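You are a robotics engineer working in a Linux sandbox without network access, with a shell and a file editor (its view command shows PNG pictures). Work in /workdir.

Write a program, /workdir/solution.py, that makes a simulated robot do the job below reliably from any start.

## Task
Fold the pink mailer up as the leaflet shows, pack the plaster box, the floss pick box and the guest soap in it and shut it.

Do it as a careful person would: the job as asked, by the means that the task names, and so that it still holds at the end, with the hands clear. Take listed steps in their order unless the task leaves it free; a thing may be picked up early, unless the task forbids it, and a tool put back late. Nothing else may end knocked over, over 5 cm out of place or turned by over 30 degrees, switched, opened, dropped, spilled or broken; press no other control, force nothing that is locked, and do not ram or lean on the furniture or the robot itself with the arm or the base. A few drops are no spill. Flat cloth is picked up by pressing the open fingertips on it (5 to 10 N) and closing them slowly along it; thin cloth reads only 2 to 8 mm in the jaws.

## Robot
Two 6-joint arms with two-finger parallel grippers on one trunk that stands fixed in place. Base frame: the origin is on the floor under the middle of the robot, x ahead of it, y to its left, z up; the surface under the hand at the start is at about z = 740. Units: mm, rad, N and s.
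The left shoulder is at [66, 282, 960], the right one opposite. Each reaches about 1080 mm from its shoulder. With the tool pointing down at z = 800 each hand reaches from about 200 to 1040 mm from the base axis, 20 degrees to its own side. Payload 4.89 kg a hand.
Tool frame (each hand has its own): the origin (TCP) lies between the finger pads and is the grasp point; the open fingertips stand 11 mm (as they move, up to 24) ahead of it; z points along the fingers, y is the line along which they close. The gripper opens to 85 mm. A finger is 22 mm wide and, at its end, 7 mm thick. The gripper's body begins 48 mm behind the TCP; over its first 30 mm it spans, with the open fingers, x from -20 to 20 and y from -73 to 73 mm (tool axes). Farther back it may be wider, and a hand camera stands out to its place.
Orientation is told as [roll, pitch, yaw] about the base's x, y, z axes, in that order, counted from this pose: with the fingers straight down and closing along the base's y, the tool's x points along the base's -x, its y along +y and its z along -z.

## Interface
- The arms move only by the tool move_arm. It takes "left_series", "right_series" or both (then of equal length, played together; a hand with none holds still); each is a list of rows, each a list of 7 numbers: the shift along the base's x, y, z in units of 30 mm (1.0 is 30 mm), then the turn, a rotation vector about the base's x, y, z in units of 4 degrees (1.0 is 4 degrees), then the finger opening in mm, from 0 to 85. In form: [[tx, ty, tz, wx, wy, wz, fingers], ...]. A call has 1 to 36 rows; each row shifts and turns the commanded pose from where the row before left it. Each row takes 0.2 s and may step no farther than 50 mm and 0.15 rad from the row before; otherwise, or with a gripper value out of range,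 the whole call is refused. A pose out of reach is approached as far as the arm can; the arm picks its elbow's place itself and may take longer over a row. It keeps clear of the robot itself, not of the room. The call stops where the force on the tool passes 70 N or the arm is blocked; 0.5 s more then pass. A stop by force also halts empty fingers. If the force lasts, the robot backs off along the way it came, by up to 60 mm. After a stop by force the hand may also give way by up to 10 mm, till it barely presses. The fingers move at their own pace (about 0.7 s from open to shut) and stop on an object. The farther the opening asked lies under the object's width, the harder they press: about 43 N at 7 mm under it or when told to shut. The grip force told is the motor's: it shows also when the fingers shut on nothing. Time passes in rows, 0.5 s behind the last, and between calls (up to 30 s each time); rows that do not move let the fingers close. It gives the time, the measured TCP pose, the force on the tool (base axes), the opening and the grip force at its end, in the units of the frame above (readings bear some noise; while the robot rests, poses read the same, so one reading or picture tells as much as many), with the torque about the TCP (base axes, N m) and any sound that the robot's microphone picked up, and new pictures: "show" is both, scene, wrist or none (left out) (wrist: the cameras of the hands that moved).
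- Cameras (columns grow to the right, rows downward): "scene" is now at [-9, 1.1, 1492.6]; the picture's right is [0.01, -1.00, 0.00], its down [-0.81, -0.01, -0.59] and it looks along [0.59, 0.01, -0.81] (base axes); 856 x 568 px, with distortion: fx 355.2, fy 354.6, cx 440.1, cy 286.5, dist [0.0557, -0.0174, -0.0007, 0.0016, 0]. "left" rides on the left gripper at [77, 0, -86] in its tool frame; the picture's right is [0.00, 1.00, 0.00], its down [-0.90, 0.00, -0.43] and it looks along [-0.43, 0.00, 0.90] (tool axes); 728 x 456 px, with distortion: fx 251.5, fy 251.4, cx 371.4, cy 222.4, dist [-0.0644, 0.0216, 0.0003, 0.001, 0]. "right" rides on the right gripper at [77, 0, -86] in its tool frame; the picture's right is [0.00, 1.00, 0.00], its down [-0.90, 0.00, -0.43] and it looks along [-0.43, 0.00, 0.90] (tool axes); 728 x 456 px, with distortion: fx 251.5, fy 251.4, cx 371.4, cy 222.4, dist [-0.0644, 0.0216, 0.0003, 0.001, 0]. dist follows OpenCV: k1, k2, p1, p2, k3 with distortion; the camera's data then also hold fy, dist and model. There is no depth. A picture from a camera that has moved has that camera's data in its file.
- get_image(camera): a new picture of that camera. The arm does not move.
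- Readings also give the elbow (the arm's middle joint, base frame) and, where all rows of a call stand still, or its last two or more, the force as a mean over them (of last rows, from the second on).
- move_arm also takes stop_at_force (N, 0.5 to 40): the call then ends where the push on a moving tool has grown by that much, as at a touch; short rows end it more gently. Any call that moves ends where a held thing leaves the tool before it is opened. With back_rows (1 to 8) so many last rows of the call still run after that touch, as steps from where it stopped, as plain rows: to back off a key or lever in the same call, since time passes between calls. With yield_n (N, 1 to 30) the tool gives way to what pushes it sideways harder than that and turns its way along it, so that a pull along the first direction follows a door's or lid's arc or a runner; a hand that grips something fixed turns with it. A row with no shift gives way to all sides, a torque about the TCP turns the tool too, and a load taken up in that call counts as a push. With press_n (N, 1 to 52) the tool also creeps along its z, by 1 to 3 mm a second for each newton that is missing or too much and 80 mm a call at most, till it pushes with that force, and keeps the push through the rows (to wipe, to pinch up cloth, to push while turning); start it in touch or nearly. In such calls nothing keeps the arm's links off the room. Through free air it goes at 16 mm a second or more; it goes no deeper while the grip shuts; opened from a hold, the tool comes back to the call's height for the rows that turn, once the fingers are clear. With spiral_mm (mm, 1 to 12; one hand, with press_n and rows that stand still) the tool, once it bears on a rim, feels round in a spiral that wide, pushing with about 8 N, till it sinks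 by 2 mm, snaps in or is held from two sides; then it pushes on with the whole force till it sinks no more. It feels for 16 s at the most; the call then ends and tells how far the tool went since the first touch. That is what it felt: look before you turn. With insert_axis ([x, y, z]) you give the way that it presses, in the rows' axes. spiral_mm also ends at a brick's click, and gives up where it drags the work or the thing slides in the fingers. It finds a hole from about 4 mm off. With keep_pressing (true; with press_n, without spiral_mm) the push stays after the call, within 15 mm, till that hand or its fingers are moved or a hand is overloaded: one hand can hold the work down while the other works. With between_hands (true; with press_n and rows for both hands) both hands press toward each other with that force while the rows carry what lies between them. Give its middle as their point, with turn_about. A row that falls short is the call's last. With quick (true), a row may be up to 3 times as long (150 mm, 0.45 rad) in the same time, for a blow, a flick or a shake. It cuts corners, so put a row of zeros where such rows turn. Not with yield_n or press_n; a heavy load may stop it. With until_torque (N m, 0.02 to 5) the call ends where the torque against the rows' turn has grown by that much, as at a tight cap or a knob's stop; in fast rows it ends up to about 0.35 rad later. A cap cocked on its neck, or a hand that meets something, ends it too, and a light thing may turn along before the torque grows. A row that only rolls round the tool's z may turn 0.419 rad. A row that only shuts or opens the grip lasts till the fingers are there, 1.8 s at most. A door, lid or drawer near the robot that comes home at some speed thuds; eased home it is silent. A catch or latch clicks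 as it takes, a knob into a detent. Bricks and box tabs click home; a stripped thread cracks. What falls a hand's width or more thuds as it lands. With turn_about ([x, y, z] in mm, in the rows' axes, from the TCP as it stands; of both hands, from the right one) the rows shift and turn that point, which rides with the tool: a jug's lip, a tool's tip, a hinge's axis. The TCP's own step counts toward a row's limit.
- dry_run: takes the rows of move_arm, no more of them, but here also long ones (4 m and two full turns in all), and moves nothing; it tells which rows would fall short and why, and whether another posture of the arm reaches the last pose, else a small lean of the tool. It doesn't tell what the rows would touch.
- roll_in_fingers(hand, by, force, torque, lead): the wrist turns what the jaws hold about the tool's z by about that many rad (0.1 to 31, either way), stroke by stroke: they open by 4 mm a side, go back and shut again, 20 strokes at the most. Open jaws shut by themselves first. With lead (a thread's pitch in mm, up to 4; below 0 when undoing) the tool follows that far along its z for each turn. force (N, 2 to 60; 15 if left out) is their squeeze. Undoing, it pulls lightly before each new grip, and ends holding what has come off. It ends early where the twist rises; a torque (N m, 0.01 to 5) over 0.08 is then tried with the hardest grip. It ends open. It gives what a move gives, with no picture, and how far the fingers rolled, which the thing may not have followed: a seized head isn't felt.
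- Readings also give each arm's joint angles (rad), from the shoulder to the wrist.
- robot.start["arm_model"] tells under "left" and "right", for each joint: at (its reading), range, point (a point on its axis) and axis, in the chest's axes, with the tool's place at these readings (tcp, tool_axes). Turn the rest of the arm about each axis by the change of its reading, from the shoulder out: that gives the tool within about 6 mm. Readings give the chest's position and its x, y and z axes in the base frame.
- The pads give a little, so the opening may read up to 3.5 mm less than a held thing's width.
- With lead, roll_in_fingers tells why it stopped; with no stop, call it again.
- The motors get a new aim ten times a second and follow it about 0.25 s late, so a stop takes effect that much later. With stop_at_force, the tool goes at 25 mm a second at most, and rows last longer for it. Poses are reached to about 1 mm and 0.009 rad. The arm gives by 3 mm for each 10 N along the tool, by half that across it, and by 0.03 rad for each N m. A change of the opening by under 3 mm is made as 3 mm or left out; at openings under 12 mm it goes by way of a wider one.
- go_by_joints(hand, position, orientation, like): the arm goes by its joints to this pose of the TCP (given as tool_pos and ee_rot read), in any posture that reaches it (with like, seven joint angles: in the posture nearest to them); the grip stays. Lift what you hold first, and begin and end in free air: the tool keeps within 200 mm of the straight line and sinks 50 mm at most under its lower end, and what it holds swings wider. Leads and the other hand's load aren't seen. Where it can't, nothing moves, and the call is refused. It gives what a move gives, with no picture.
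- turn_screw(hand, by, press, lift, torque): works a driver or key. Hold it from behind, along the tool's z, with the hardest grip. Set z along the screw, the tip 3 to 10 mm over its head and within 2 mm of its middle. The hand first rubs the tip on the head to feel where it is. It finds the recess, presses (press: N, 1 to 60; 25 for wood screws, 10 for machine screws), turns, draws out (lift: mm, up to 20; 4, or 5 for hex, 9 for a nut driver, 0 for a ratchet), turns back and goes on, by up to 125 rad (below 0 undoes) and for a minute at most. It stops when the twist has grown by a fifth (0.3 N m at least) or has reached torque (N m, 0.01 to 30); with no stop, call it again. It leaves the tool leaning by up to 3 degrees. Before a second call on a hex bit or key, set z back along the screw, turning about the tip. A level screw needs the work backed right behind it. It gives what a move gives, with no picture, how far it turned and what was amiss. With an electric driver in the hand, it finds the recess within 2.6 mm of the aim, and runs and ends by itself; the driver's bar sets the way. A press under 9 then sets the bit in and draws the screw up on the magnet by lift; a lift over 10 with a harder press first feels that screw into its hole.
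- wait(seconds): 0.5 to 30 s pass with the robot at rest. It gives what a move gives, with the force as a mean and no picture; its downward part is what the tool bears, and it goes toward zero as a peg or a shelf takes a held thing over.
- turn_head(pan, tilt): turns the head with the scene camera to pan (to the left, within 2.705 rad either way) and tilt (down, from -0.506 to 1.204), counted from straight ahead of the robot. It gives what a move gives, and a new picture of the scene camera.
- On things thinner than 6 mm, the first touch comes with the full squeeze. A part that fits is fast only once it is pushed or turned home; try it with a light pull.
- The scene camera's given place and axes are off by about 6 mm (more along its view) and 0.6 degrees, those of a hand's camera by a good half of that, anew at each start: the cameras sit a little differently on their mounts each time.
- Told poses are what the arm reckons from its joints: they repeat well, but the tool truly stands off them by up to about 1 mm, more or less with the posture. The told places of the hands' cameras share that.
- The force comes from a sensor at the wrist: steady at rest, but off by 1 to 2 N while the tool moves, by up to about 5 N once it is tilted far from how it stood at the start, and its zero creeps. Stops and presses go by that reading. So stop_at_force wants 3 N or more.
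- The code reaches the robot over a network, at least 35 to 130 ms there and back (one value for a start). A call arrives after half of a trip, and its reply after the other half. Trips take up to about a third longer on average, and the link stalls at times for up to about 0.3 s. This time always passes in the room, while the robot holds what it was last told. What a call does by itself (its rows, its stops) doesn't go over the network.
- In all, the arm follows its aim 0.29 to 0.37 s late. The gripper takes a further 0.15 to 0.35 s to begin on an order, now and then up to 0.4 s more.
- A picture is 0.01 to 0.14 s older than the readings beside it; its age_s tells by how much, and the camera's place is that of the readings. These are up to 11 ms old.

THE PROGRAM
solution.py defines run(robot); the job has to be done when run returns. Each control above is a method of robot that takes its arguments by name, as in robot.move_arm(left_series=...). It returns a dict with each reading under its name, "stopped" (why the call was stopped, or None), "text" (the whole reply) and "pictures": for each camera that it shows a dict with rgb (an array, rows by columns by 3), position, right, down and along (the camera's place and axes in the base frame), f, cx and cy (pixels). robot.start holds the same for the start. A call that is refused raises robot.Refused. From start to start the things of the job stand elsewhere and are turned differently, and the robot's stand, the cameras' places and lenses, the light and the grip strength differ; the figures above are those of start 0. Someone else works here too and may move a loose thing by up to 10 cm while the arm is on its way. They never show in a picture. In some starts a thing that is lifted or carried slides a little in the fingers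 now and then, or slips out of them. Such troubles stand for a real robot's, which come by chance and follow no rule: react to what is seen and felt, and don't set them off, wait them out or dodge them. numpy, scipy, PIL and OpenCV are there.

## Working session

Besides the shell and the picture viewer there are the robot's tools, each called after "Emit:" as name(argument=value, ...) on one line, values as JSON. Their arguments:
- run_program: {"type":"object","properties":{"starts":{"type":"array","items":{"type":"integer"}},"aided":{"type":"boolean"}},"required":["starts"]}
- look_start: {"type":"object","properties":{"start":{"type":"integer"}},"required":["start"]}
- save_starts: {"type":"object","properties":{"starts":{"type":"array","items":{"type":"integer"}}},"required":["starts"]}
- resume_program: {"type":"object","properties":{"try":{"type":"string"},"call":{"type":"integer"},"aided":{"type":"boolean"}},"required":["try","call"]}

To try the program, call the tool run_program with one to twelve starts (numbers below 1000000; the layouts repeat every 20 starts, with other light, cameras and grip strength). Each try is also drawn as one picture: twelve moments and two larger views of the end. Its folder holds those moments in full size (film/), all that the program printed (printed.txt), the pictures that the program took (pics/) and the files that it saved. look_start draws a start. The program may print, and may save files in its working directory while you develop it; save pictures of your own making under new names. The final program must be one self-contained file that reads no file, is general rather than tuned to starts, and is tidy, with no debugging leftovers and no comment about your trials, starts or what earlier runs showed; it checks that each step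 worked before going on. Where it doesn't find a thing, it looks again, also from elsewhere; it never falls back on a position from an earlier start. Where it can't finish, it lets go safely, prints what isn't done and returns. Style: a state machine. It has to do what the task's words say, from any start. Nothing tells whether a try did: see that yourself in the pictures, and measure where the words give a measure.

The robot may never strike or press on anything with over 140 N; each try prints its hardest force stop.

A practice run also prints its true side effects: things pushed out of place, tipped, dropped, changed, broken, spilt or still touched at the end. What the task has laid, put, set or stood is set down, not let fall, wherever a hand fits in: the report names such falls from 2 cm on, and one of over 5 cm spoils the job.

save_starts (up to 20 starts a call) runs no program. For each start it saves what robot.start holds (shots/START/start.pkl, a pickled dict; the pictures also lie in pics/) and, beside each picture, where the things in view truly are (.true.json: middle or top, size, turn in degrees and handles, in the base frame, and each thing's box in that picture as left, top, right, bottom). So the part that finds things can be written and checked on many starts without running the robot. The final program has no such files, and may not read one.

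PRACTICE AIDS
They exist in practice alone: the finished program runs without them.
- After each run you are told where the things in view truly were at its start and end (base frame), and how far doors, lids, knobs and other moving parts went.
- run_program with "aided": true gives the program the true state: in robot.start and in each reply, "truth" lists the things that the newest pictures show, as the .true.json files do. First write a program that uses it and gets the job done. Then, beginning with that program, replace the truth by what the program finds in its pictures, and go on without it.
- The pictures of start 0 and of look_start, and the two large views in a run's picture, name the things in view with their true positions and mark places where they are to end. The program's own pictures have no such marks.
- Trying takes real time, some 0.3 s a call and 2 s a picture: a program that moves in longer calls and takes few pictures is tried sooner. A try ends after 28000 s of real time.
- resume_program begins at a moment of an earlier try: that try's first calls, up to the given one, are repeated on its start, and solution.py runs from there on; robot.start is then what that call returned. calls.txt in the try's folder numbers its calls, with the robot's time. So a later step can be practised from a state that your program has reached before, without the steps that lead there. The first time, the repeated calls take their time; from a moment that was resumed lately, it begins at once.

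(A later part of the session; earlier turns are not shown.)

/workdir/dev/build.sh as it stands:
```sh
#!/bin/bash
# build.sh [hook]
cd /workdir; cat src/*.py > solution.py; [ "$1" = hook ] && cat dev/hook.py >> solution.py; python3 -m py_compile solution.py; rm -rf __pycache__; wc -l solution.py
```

```bash
cd /workdir && sed -n 1,330p src/h_job.py
```

```text
# ---------------------------------------------------------------- the job

# name: colour and size, in the order of the stack
GOODS = {'plaster box': ('blue', vec(90, 50, 17)), 'floss pick box': ('green', vec(85, 48, 17)),
         'guest soap': ('yellow', vec(75, 46, 18))}
TRAY_FLOOR, GRASP_HEIGHT, CARRY_HEIGHT, PACKING_LEAN = 4, 4, 44, -7
RIGHT_ARM_AXIS, WRIST_LENGTH, LEAST_REACH = vec(60, -420), 242, 283
LOOKOUTS = ((560, -230, 260), (640, -430, 260), (480, -60, 260), (420, -330, 260), (680, -100, 300))
MOST_TRIES = 6


class Job:
    """The steps of the job. Each gives whether it was seen or felt to have worked."""

    def __init__(self, robot):
        self.robot, self.arms = robot, Arms(robot)
        self.mailer = Mailer(self.arms)
        self.overview = self.room = self.carried = None
        self.holding, self.goods, self.packed = {}, {}, []
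        self.attempt = 0

    # -------- moving and holding

    def go(self, hand, *way, restarts=1, **options):
        poses = [self.mailer.pose(*part) if isinstance(part, Place) else part for part in way]
        return self.arms.move({hand: poses}, restarts, **options)

    def by(self, hand, shift, step=48):
        """The hand's present aim, shifted along the mailer's axes."""
        return Pose(self.arms.aim[hand].position + self.mailer.axes() @ shift, step=step)

    def withdraw(self, hand, *way):
        """Go to a place in the open, and make sure there that the aim is where the hand is."""
        self.go(hand, *way)
        self.arms.trail[hand] = []
        if np.linalg.norm(self.arms.measured(hand).position - self.arms.aim[hand].position) > 2.5:
            self.arms.sync(hand)

    def release(self, hand):
        if hand in self.holding:
            way = HOLDS[self.holding.pop(hand)].way
            loosen = [Pose(opening=way[0].opening), STAY, STAY] if way[0].opening > way[-1].opening else []
            self.withdraw(hand, *loosen, self.by(hand, Z * (120 - self.mailer.local(self.arms.tip(hand))[2])))
            self.arms.sync(hand)
            self.withdraw(hand, *[place for place in way[::-1] if place.tip[2] > 100])

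    def retire(self, hand):
        """Let go of the mailer and go to the hand's place of rest."""
        self.release(hand)
        if np.linalg.norm(self.mailer.pose(*rest(hand)).position - self.arms.aim[hand].position) > 25:
            self.withdraw(hand, rest(hand))

    def stand_aside(self):
        """Put the left hand where it sees the mailer and is not in the way when that is slid."""
        self.release(LEFT)
        place = vec(500, max(self.mailer['y'], 300) + 230, self.mailer['z'] + 200)
        if np.linalg.norm(place - self.arms.aim[LEFT].position) > 25:
            self.withdraw(LEFT, Pose(place, attitude(0, 0, 30), 0))

    def hold(self, name):
        """See to it that the mailer is held down in this way."""
        hand, force, way = HOLDS[name]
        for _ in range(4):
            astray = np.linalg.norm((self.mailer.local(self.arms.tip(hand)) - way[-1].tip)[:2])
            if self.holding.get(hand) == name and astray < 14:
                if hand in self.arms.pressing or not self.arms.press(hand, force):
                    return
            else:
                self.release(hand)
                self.go(hand, *way)
                self.holding[hand], self.arms.trail[hand] = name, []
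                self.arms.press(hand, force)
                self.look({'front': 90} if name == 'front' else ())
        raise Trouble('the mailer cannot be held down')

    def look(self, expected=()):
        """Look at the mailer; if it doesn't show well, look again with the free hands elsewhere."""
        if not self.mailer.look(expected):
            for hand in HANDS:
                if hand not in self.holding and not (hand == RIGHT and self.carried):
                    self.withdraw(hand, shifted(rest(hand), -40, 40 * SIDE[hand], 70))
            if not self.mailer.look({name: self.mailer[name] for name in PANELS if name in self.mailer.loose}):
                raise Trouble('the mailer is not to be seen')

    # -------- finding the blank and making room

    def find_blank(self):
        if self.overview:
            self.arms.move({hand: [Pose(vec(560, 480 * side, 1060), DOWN)] for hand, side in SIDE.items()})
            self.arms.call('turn_head', pan=(0.1, 0.4, -0.3)[self.attempt % 3], tilt=0.95)
            self.overview = self.mailer.picture('scene')
        else:
            self.overview = Picture('scene', self.robot.start['pictures']['scene'], self.mailer.mount)
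            self.overview.learn_table(self.mailer.point(np.zeros(3)))
        state, match = TopView(self.overview, TABLE_GUESS).find_blank()
        if match < 0.6:
            return False
        self.mailer.state = state
        return True

    def measure_blank(self):
        """Look at the blank from several sides and feel its height. That also calibrates the cameras."""
        mailer, pictures = self.mailer, [self.overview]
        centre = vec(max(mailer['x'], 460), np.clip(mailer['y'], 50, 300), mailer['z'])
        for yaw, lean, height in ((75, 15, 210), (-75, 15, 190), (0, 0, 260)):
            self.arms.move({hand: [Pose(centre + (0, 175 * side, height), attitude(yaw * side, 0, lean * side), 0)]
                            for hand, side in SIDE.items()})
            pictures += [mailer.picture(hand) for hand in HANDS]
        doubt = {'x': 15, 'y': 15, 'yaw': 4}
        mailer.state = fit_mailer(pictures, mailer.state, {**doubt, 'z': 8}, (25, 16, 9, 4, 2.5), True)[0]
        votes = [picture.votes(panel_frames(mailer.state)) for picture in pictures]
        if any(wrong > 0.3 * right + 10 for right, wrong in votes) or sum(votes)[0] < 500:
            mailer.mount.update({camera: np.zeros(6) for camera in CAMERAS})
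            return False
        surveyed = mailer.state
        self.stand_aside()
        self.hold('middle')
        height = self.arms.tip(RIGHT)[2] - half_finger(self.arms.aim[RIGHT].axes, Z) - CARD
        surveyed = fit_mailer(pictures, {**surveyed, 'z': height}, doubt, (4, 2.5), True)[0]
        mailer.state['z'] = height
        self.room = Room(TopView(self.overview, height), surveyed)
        self.goods = {name: self.spot(self.overview, name) for name in GOODS}
        return True

    def suits(self, need, slack=0):
        here = vec(self.mailer['x'], self.mailer['y'])
        return abs(wrapped(self.mailer['yaw'])) < 4 + slack / 3 and self.room.margin(need, here[None])[0] > -slack

    def make_room(self, *needs, slack=0):
        """Slide the mailer to where the first of these needs is met, unless it is met already."""
        mailer = self.mailer
        if self.suits(needs[0], slack):
            return
        site = self.room.best_site(needs)
        for force in (12, 18, 25, 32, None):
            astray = np.linalg.norm(site - (mailer['x'], mailer['y']))
            if self.suits(needs[0], -3) or (astray < 8 + slack and abs(wrapped(mailer['yaw'])) < 4):
                return
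            if not force:
                raise Trouble('the mailer does not slide')
            self.stand_aside()
            self.hold('middle')
            tool, start, way = self.arms.aim[RIGHT], vec(mailer['x'], mailer['y'], wrapped(mailer['yaw'])), []
            arm, axes = mailer.local(tool.position), mailer.axes().T @ tool.axes
            for goal in self.room.route(mailer.state, site):
                count = int(max(np.linalg.norm((goal - start)[:2]) / 12, abs(goal - start)[2] / 2.5)) + 1
                for x, y, yaw in np.linspace(start, goal, count + 1)[1:]:
                    mailer.state.update(x=x, y=y, yaw=yaw)
                    way.append(Pose(mailer.point(arm), mailer.axes() @ axes))
                start = goal
            self.go(RIGHT, *way, press_n=force, insert_axis=[0, 0, -1])
            self.look()

    # -------- raising the front and the back

    def lift(self, hand, hinge, out, length, push, to):
        """Push on the free edge of a flat panel and carry it up by friction. It gives whether it came along."""
        arms, outward = self.arms, self.mailer.axes() @ out
        start = hinge + out * (length + half_finger(DOWN, out) + 6)
        self.go(hand, *(Place(start + Z * height, DOWN) for height in (110, 14, 4)))
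        self.go(hand, self.by(hand, -9 * Z, 0.7), stop_at_force=4)
        ground, bias = arms.aim[hand].position[2], arms.force(hand) @ outward
        self.go(hand, self.by(hand, 0.7 * Z), STAY, self.by(hand, 0.7 * Z - 4 * out, 4),
                self.by(hand, 0.5 * Z - 8.5 * out, 1.5), STAY, STAY, restarts=0)
        for _ in range(6):
            force, rise = arms.force(hand) @ outward - bias, arms.measured(hand).position[2] - ground
            if force > push - 2 or rise > 2.2:
                break
            advance = 3.5 if force < 2.5 else min((push - force) / 2.3, 4)
            sink = (rise - 0.5) * (1 + min(advance * 2.3 / max(force, 3), 1)) if rise > 0.9 else 0
            self.go(hand, self.by(hand, -advance * out - sink * Z, 2), STAY, STAY, restarts=0)
        preload = (arms.measured(hand).position - arms.aim[hand].position) @ outward
        pivot = arms.aim[hand].position + outward * (preload - length)
        angles = np.arange(3, to + 1, 4)
        radii = length - np.interp(angles, [24, 50], [preload, min(preload, 3.5)])
        self.go(hand, *(Pose(pivot + (outward * cos(angle) + Z * sin(angle)) * radius)
                        for angle, radius in zip(angles, radii)), STAY, restarts=0)
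        carried = arms.force(hand) @ outward - bias > 1.8
        self.go(hand, self.by(hand, 8 * out, 3), self.by(hand, 40 * out), Place(start + Z * 120, DOWN))
        return carried

    def lift_flap(self):
        if self.mailer['flap'] < 15:
            self.make_room('flap', 'front', 'fold', slack=4 * self.attempt)
            self.hold('floor')
            carried = self.lift(LEFT, vec(258, -35, 0), X, 71, min(13 + 2 * self.attempt, 19), 60)
            self.withdraw(LEFT, Place(vec(150, 200, 150), attitude(0, 0, 25)))
            self.look({'flap': 27 if carried else 0})
        return self.mailer['flap'] >= 15

    def lift_front(self, only_if_handy=False):
        if self.mailer['front'] < 12:
            if only_if_handy and not self.suits('front'):
                return True
            self.make_room('front', 'fold', slack=4 * self.attempt)
            self.hold('floor')
            self.go(LEFT, Place(vec(-60, 170, 130), DOWN))
            carried = self.lift(LEFT, vec(-61.5, -35, 0), -X, 77.5, min(18 + 1.5 * self.attempt, 22), 52)
            self.withdraw(LEFT, Place(vec(-60, 170, 130), DOWN), rest(LEFT))
            self.look({'front': 22 if carried else 0})
        return self.mailer['front'] >= 12

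    def raise_back(self):
        """Take the flap from below and swing the back, the lid and the flap up as one."""
        def behind(angle):
            return behind_panel(vec(61.5, -60, MID_CARD), X, np.interp(angle, [7, 30], [257, 260]), DOWN, angle,
                                np.interp(angle, [7, 30, 150], [26, 30, 18]))

        if self.mailer['back'] < 35:
            self.make_room('flap', 'front', 'fold', slack=12)
            self.hold('flat wall')
            self.go(LEFT, *(Place(vec(*tip), DOWN) for tip in ((346, -60, 120), (346, -60, 40), (345, -60, 6))),
                    *map(behind, (7, 9, 12, 16, 21, 27, *range(34, 131, 8), 136)), STAY)
            self.withdraw(LEFT, *map(behind, range(126, 65, -11)), Place(vec(230, 0, 260), DOWN),
                          Place(vec(210, 230, 230), DOWN), rest(LEFT))
            self.look({'back': 58, 'flap': self.mailer['flap']})
            self.mailer.loose.add('lid')
        return self.mailer['back'] >= 35

    def fold_back(self):
        """Fold the back so far over that it springs back to upright."""
        def behind(angle):
            axes = attitude(-90, np.interp(angle, [70, 130], [45, 20]))
            return behind_panel(vec(61.5, 0, MID_CARD), X, 62, axes, angle, 0, step=20)

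        if self.mailer['back'] < 82:
            self.make_room('fold', slack=4 * self.attempt)
            self.hold('flat wall')
            self.go(LEFT, Place(vec(200, 230, 220), attitude(-45, 10)), Place(vec(240, 0, 200), attitude(-90, 15)),
                    Place(vec(200, 0, 110), attitude(-90, 40)), *map(behind, range(45, 136, 10)),
                    *map(behind, np.linspace(141, min(158 + 3 * self.attempt, 166), 6)), STAY)
            self.arms.call('wait', seconds=7 + 2 * self.attempt)
            self.withdraw(LEFT, *map(behind, (150, 142, 125, 105, 85, 70)), Place(vec(170, 90, 130), attitude(-90, 30)),
                          Place(vec(130, 230, 170), attitude(-60, 10)), rest(LEFT))
            self.look({'back': 90, 'left back ear': -20, 'right back ear': -20})
        return self.mailer['back'] >= 82

    def fold_front(self):
        def behind(angle):
            return behind_panel(vec(-61.5, -70, MID_CARD), -X, 77.5, DOWN, angle, 16)

        self.make_room('fold', slack=12)
        self.hold('flat wall')
        tips = (-80, 200, 150), (-168, -40, 90), (-168, -70, 50), (-168, -70, 8)
        self.go(LEFT, *(Place(vec(*tip), DOWN) for tip in tips), *map(behind, (*range(16, 130, 10), 134)),
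                *map(behind, np.linspace(141, min(152 + 3 * self.attempt, 160), 5)), STAY)
        self.arms.call('wait', seconds=4 + 2 * self.attempt)
        self.withdraw(LEFT, *map(behind, (147, 140, 125, 105, 85, 72)), Place(vec(-105, -50, 120), DOWN),
                      Place(vec(-90, 130, 130), DOWN), beside_ears(LEFT))
        self.look({'front': 86, 'left front ear': -11, 'right front ear': -11})
        return self.mailer['front'] >= 74

    # -------- the ears and the side walls

    def hold_for_side(self, hand):
        """The other hand holds the mailer down while this one works on its side."""
        self.make_room('fold', slack=20)
        self.hold('front' if hand == LEFT else 'left wall')
        self.release(hand)

    def fold_ear(self, hand, end):
        side, name, outward = SIDE[hand], f'{hand} {end} ear', 1 if end == 'back' else -1

        def behind(angle, radius=42):
            axes = turn(Z, side * outward * np.interp(angle, [70, 150], [0, 15])) @ attitude(90 * side, 0, 57 * side)
            along, normal = vec(-outward * sin(angle), side * cos(angle), 0), vec(outward * cos(angle), side * sin(angle), 0)
            crease = vec(63.5 * outward, 95 * side, 20)
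            return Place(crease + radius * along + normal * (MID_CARD + half_finger(axes, normal)), axes)

        self.hold_for_side(hand)
        start = np.clip(self.mailer[name] - 14 - 6 * self.attempt, -55, -32)
        self.go(hand, beside_ears(hand), shifted(behind(start, 46), 0, 52 * side, 14), behind(start, 46),
                *map(behind, np.linspace(start + 16, 162, 13)), STAY, STAY, STAY)
        self.withdraw(hand, behind(135), behind(100), shifted(behind(100), 0, 85 * side, 20), beside_ears(hand))
        self.look({'back': self.mailer['back'], name: 85})
        return self.mailer[name] >= 45

    def square_back(self):
        """Folding its ear pushes the back out; the side wall only rolls over the ear if it is upright."""
        axes = attitude(90, 48, 22)

        def behind(angle):
            return behind_panel(vec(61.5, 70, MID_CARD), X, 56, axes, angle, 0, step=10)

        if self.mailer['back'] < 87:
            self.hold_for_side(LEFT)
            way = [beside_ears(LEFT), Place(vec(100, 215, 60), attitude(90, 25, 45)), Place(vec(125, 155, 62), axes),
                   Place(vec(110, 75, 57), axes), behind(76)]
            self.go(LEFT, *way, behind(94 + 8 * self.attempt), STAY, STAY)
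            self.withdraw(LEFT, *way[::-1])
            self.look({'back': 90})
        return self.mailer['back'] >= 85

    def lift_lining(self, hand):
        side, name = SIDE[hand], hand + ' lining'
        if self.mailer[name] < 25:
            self.hold_for_side(hand)
            carried = self.lift(hand, vec(0, 178.5 * side, 0), side * Y, 79.5, min(11 + 2 * self.attempt, 17), 56)
            self.look({hand + ' ridge': 12 * carried, name: 45 * carried})
        return self.mailer[name] >= 25

    def roll_wall(self, hand):
        """Swing a side wall up by its lining, roll the lining over the ears and pinch the two together."""
        side = SIDE[hand]
        ridge = vec(-18, 95.5 * side, 78.5)

        def behind(angle):
            axes = attitude(0, 0, side * np.interp(angle, [9, 69], [35, 0]))
            return behind_panel(vec(-18, 98.5 * side, MID_CARD), side * Y, 156, axes, angle,
                                np.interp(angle, [9, 16, 60, 88], [15, 24, 26, 38]), np.interp(angle, [50, 82], [0, 50]))

        def rolling(angle):
            return round_crease(ridge, -Z, -side * Y, DOWN, np.interp(angle, [70, 180], [38, 62]), angle, 4.5, 0, 50)

        if self.mailer[hand + ' wall'] > 25:
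            raise Trouble(f'the {hand} wall stands half raised')
        self.hold_for_side(hand)
        self.go(hand, Place(vec(0, 280 * side, 110), DOWN), Place(vec(-9, 285 * side, 45), attitude(0, 0, 20 * side)),
                Place(vec(-18, 278 * side, 8), attitude(0, 0, 35 * side)),
                *map(behind, (9, 12, 16, 21, 27, *range(34, 83, 8), 88)))
        self.go(hand, *map(rolling, (*range(15, 91, 12), *range(96, 170, 8))), Place(ridge - 61 * Z, DOWN, 14),
                *[Place(ridge - 61 * Z, DOWN)] * 4)
        if 6.5 < self.arms.measured(hand).opening < 13:
            self.holding[hand] = hand + ' wall'
            self.mailer.fasten({hand + ' wall': 90, hand + ' ridge': 90, hand + ' lining': 90,
                                hand + ' back ear': 90, hand + ' front ear': 90})
            return True
        self.withdraw(hand, Pose(opening=50), STAY, STAY, self.by(hand, 170 * Z), rest(hand))
```

```bash
cd /workdir && sed -n '331,$p' src/h_job.py
```

```text
        self.look({hand + ' wall': 10, hand + ' ridge': 0, hand + ' lining': 30})
        return False

    def lock_wall(self, hand):
        """Ease the pinch and press on the ridge with the palm until the tabs click into the floor."""
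        arms, pinch = self.arms, HOLDS[hand + ' wall'].way[-1]
        clicks = arms.clicks
        if self.attempt:
            self.go(hand, Pose(opening=40), STAY, STAY, self.by(hand, 25 * Z))
            arms.sync(hand)
            self.look()
            self.go(hand, *[pinch] * 4)
        position = np.r_[arms.measured(hand).position[:2], arms.aim[hand].position[2]]
        self.go(hand, Pose(position, opening=(9.5, 9, 10)[self.attempt % 3]), *[STAY] * 4)
        for _ in range(6):
            if hand in arms.pressing:
                arms.call('wait', seconds=1.5)
            else:
                arms.press(hand, 52, 4)
            if arms.clicks > clicks:
                break
        else:
            return False
        arms.trail[hand] = []
        if hand == LEFT:
            self.go(hand, Pose(opening=0), STAY, STAY)
        self.mailer.state['front'] = 90
        self.look()
        return True

    # -------- packing

    def spot(self, picture, name, guess=None):
        """A good's foot and yaw, or None. It is sought where it was, and then in the whole picture."""
        colour, size = GOODS[name]
        height = self.mailer['z'] + TRAY_FLOOR
        for thorough in ([False] if guess else []) + [True]:
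            middle = TopView(picture, height + size[2]).find_patch(colour) if thorough else guess[0][:2]
            if middle is not None:
                foot, yaw, match = fit_block(picture, size, vec(*middle, height), 20)
                if match > 0.7:
                    return foot, yaw
        return None

    def search_good(self, name):
        """Look for a good from one place after another."""
        for x, y, height in LOOKOUTS:
            below = vec(x, y, self.mailer['z'])
            self.withdraw(RIGHT, self.by(RIGHT, Z * max(below[2] + 200 - self.arms.tip(RIGHT)[2], 0)),
                          Pose(below + Z * height, DOWN))
            for camera in (RIGHT, 'scene'):
                found = self.spot(self.mailer.picture(camera, below), name)
                if found:
                    return found
        return None

    def grasp(self, name, height, opening):
        """The pose above a good's foot. It leans out as far as a place near the arm's own axis asks."""
        foot, yaw = self.goods[name]
        present = np.degrees(np.arctan2(*-self.arms.aim[RIGHT].axes[1::-1, 0]))
        middle = np.clip(present, -15, 30)
        yaw = middle + wrapped(yaw - middle, 180)
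        for lean in range(PACKING_LEAN, 19):
            axes = turn(Z, yaw) @ attitude(0, lean)
            if np.linalg.norm((foot - WRIST_LENGTH * axes[:, 2])[:2] - RIGHT_ARM_AXIS) > LEAST_REACH:
                break
        return Pose(foot + Z * height - axes[:, 2] * tip_ahead(GOODS[name][1][1]), axes, opening)

    def pick(self, name):
        if name in self.packed:
            return True
        arms, width = self.arms, GOODS[name][1][1]
        for hand in HANDS:
            self.release(hand)
        self.retire(LEFT)
        self.make_room('fold', slack=40)
        self.release(RIGHT)
        self.goods[name] = self.goods[name] or self.search_good(name)
        if not self.goods[name]:
            raise Trouble(f'the {name} is not to be seen')
        for height in (120, 38, 38, 38):
            self.withdraw(RIGHT, self.grasp(name, height, width + 18))
            before = self.goods[name]
            self.goods[name] = now = self.spot(self.mailer.picture(RIGHT, before[0]), name, before)
            if not now:
                return False
            if height < 100 and np.linalg.norm(now[0] - before[0]) < 6 and abs(wrapped(now[1] - before[1], 180)) < 6:
                break
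        down = self.grasp(name, GRASP_HEIGHT, width + 18)
        if not self.go(RIGHT, self.grasp(name, 28, width + 18), down._replace(step=5), stop_at_force=6):
            for squeeze in (1.5, 4.5):
                self.go(RIGHT, Pose(opening=width - squeeze), STAY)
                if self.gripping():
                    break
            if self.gripping() and not self.go(RIGHT, self.by(RIGHT, CARRY_HEIGHT * Z, 15), restarts=0) and self.gripping():
                self.carried = name
                return True
        self.withdraw(RIGHT, Pose(opening=width + 18), STAY, self.by(RIGHT, 80 * Z))
        return False

    def gripping(self):
        return self.arms.reading['right_finger_force'] > 7

    def shows_in_box(self, name):
        """Whether the right hand, above the box, sees this good's colour in it."""
        picture = self.mailer.picture(RIGHT)
        rim = np.array([self.mailer.point(vec(u, v, 60)) for u in range(-55, 56, 3) for v in range(-85, 86, 3)])
        return 9 * sample(picture.coloured(GOODS[name][0]), picture.project(rim)).sum() > 300

    def place(self, name):
        """Carry a good over the right wall and set it down on the stack."""
        if name in self.packed:
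            return True
        size, axes = GOODS[name][1], attitude(0, PACKING_LEAN)
        tilt = np.degrees(np.arcsin(self.arms.aim[RIGHT].axes[2, 0])) - PACKING_LEAN
        height = CARD + sum(GOODS[other][1][2] for other in self.packed) + GRASP_HEIGHT + size[0] / 2 * abs(sin(tilt))

        def at(u, v, w, step=35):
            return self.mailer.pose(vec(u, v, w), axes, size[1], step=step)._replace(opening=None)

        def carry(*way):
            return not self.go(RIGHT, *way, restarts=0) and self.gripping()

        if carry(at(-10, -250, TRAY_FLOOR + GRASP_HEIGHT + CARRY_HEIGHT)):
            self.look()
            if carry(at(-10, -200, 105), at(-8, 0, 105), at(3, 0, height + 22)):
                self.go(RIGHT, at(3, 0, height + 7, 4), at(3, 0, height - 8, 1.2), restarts=0, stop_at_force=4)
        self.carried = self.goods[name] = None
        _, v, w = self.mailer.local(self.arms.tip(RIGHT))
        self.withdraw(RIGHT, Pose(opening=size[1] + 14), STAY, self.by(RIGHT, vec(-10, 0, 125 - w), 30))
        if v > -200:
            self.go(RIGHT, at(-10, 0, 125))
            if self.shows_in_box(name):
                self.packed.append(name)
            self.withdraw(RIGHT, at(-20, -200, 150, 48))
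        return name in self.packed

    # -------- shutting

    def hold_ridge(self, hand):
        self.hold(hand + ' ridge')
        self.release(LEFT if hand == RIGHT else RIGHT)

    def fold_flap(self):
        if self.mailer['flap'] < 40:
            self.make_room('fold', slack=30)
        self.hold_ridge(LEFT)
        start, beyond = max(self.mailer['flap'], 30), min(132 + 5 * self.attempt, 145)
        self.go(RIGHT, Place(vec(-40, -170, 200), DOWN, 45), Place(vec(-30, -140, 300), attitude(-40), 45),
                over_flap(start, 50, 60), over_flap(start, 50, 2), over_flap(start), STAY, STAY,
                *map(over_flap, np.arange(start + 8, 95, 8)), *map(over_flap, np.linspace(102, beyond, 5)), STAY)
        self.withdraw(RIGHT, *map(over_flap, (110, 90, 70)), over_flap(60, 14, 40),
                      Place(vec(0, -160, 290), attitude(-90, 0, -15), 60), beside_lid(RIGHT))
        self.look({'flap': 70})
        return self.mailer['flap'] >= 52

    def fold_wing(self, hand):
        side, name = SIDE[hand], hand + ' wing'

        def folding(angle, radius=48):
            crease = vec(61.5, 87 * side, 122)
            return round_crease(crease, -side * Y, -X, attitude(90 * side, 0, 72 * side), radius, angle, MID_CARD, 8, 60)

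        self.hold_ridge(LEFT if hand == RIGHT else RIGHT)
        self.go(hand, beside_lid(hand), shifted(folding(-25, 50), 0, 60 * side, 15), folding(-25, 50),
                *map(folding, range(-12, 80, 13)), *map(folding, np.linspace(92, 174, 7)), *[STAY] * (1 + 10 * self.attempt))
        self.withdraw(hand, folding(140), folding(115, 45), folding(95, 42), shifted(folding(95, 42), 0, 85 * side, 30),
                      beside_lid(hand))
        self.look({name: 90})
        return self.mailer[name] >= 75

    def shut_lid(self):
        """Swing the lid down with the flap held in, so that it passes inside the front, and press it home."""
        self.hold_ridge(RIGHT)
        lid, tucked = np.clip(self.mailer['lid'], 0, 45), 114 + 2 * self.attempt
        flap = np.clip(self.mailer['flap'] - 8, 45, 80)
        self.go(LEFT, beside_lid(LEFT), Place(vec(0, 165, 300), attitude(90), 60), astride_lid(lid, flap, 52, 50),
                *(astride_lid(lid, angle, np.interp(angle, [70, 110], [52, 47])) for angle in np.linspace(flap, tucked, 6)),
                STAY, *(astride_lid(angle, tucked) for angle in (*np.arange(lid + 6, 49, 6), 52, 56, 60, 63)), STAY)
        self.go(LEFT, astride_lid(63, tucked, wide=85), STAY, STAY, *map(on_lid, (67, 72, 77, 82, 86, 89)), STAY,
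                shifted(on_lid(89), 0, 0, -8)._replace(step=2), STAY, STAY, STAY)
        self.withdraw(LEFT, self.by(LEFT, 20 * Z, 8), self.by(LEFT, 110 * Z), Place(vec(-60, 200, 190), attitude(90, 0, 25), 85))
        self.look({'lid': 90, 'flap': 89})
        return self.is_shut()

    def is_shut(self):
        return self.mailer['lid'] >= 84

    def stand_clear(self):
        for hand in HANDS:
            self.retire(hand)
        self.arms.call('wait', seconds=2)
        self.look({'lid': self.mailer['lid']})
        return self.is_shut()

    def let_go(self):
        """Set down what is carried and take both hands off the mailer."""
        if self.carried:
            self.go(RIGHT, self.by(RIGHT, -110 * Z, 3), stop_at_force=4)
            self.go(RIGHT, Pose(opening=70), STAY, STAY, self.by(RIGHT, 120 * Z))
        for hand in HANDS:
            self.release(hand)


# ---------------------------------------------------------------- the state machine

# A state that works leads to the one below it; one that fails is tried again, or leads back.
State = namedtuple('State', 'step arguments back', defaults=((), None))
STATES = {
    'find the blank': State(Job.find_blank),
    'measure the blank': State(Job.measure_blank, back='find the blank'),
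    'lift the flap': State(Job.lift_flap),
    'lift the front if it lies handy': State(Job.lift_front, (True,)),
    'raise the back': State(Job.raise_back, back='lift the flap'),
    'lift the front': State(Job.lift_front),
    'fold the back up': State(Job.fold_back),
    'fold the front up': State(Job.fold_front, back='lift the front'),
    'fold the left back ear in': State(Job.fold_ear, (LEFT, 'back')),
    'square the back': State(Job.square_back),
    'fold the left front ear in': State(Job.fold_ear, (LEFT, 'front')),
    'lift the left lining': State(Job.lift_lining, (LEFT,)),
    'roll the left wall': State(Job.roll_wall, (LEFT,), 'lift the left lining'),
    'lock the left wall': State(Job.lock_wall, (LEFT,)),
    'fold the right back ear in': State(Job.fold_ear, (RIGHT, 'back')),
    'fold the right front ear in': State(Job.fold_ear, (RIGHT, 'front')),
    'lift the right lining': State(Job.lift_lining, (RIGHT,)),
    'roll the right wall': State(Job.roll_wall, (RIGHT,), 'lift the right lining'),
    'lock the right wall': State(Job.lock_wall, (RIGHT,)),
    'pick the plaster box': State(Job.pick, ('plaster box',)),
    'pack the plaster box': State(Job.place, ('plaster box',), 'pick the plaster box'),
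    'pick the floss pick box': State(Job.pick, ('floss pick box',)),
    'pack the floss pick box': State(Job.place, ('floss pick box',), 'pick the floss pick box'),
    'pick the guest soap': State(Job.pick, ('guest soap',)),
    'pack the guest soap': State(Job.place, ('guest soap',), 'pick the guest soap'),
    'fold the flap': State(Job.fold_flap),
    'fold the right wing': State(Job.fold_wing, (RIGHT,)),
    'fold the left wing': State(Job.fold_wing, (LEFT,)),
    'shut the lid': State(Job.shut_lid),
    'stand clear': State(Job.stand_clear, back='shut the lid')}


def enter(job, name):
    """Run one state. If a hand runs into something, it backs out and the state has failed."""
    try:
        return STATES[name].step(job, *STATES[name].arguments)
    except Stalled as stall:
        job.arms.back_out(stall.args)
        job.look({crease: job.mailer[crease] for crease in PANELS if crease in job.mailer.loose})
        return False


def run(robot):
    job, names, failures, index = Job(robot), list(STATES), Counter(), 0
    try:
        while index < len(names):
            name, back = names[index], STATES[names[index]].back
            job.attempt = failures[name]
            if enter(job, name):
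                index += 1
                continue
            failures[name] += 1
            if failures[name] == MOST_TRIES:
                raise Trouble(f'it failed {MOST_TRIES} times to {name}')
            index = names.index(back or name)
        print('The mailer is folded, packed and shut.')
    except (Trouble, Stalled, robot.Refused) as trouble:
        try:
            job.let_go()
        except (Stalled, robot.Refused):
            print('A hand could not be taken clear.')
        print(f'Stopped: {trouble}. Not done: {", ".join(names[index:])}.')
```

```bash
cd /workdir && dev/build.sh hook
```

```text
1543 solution.py
```

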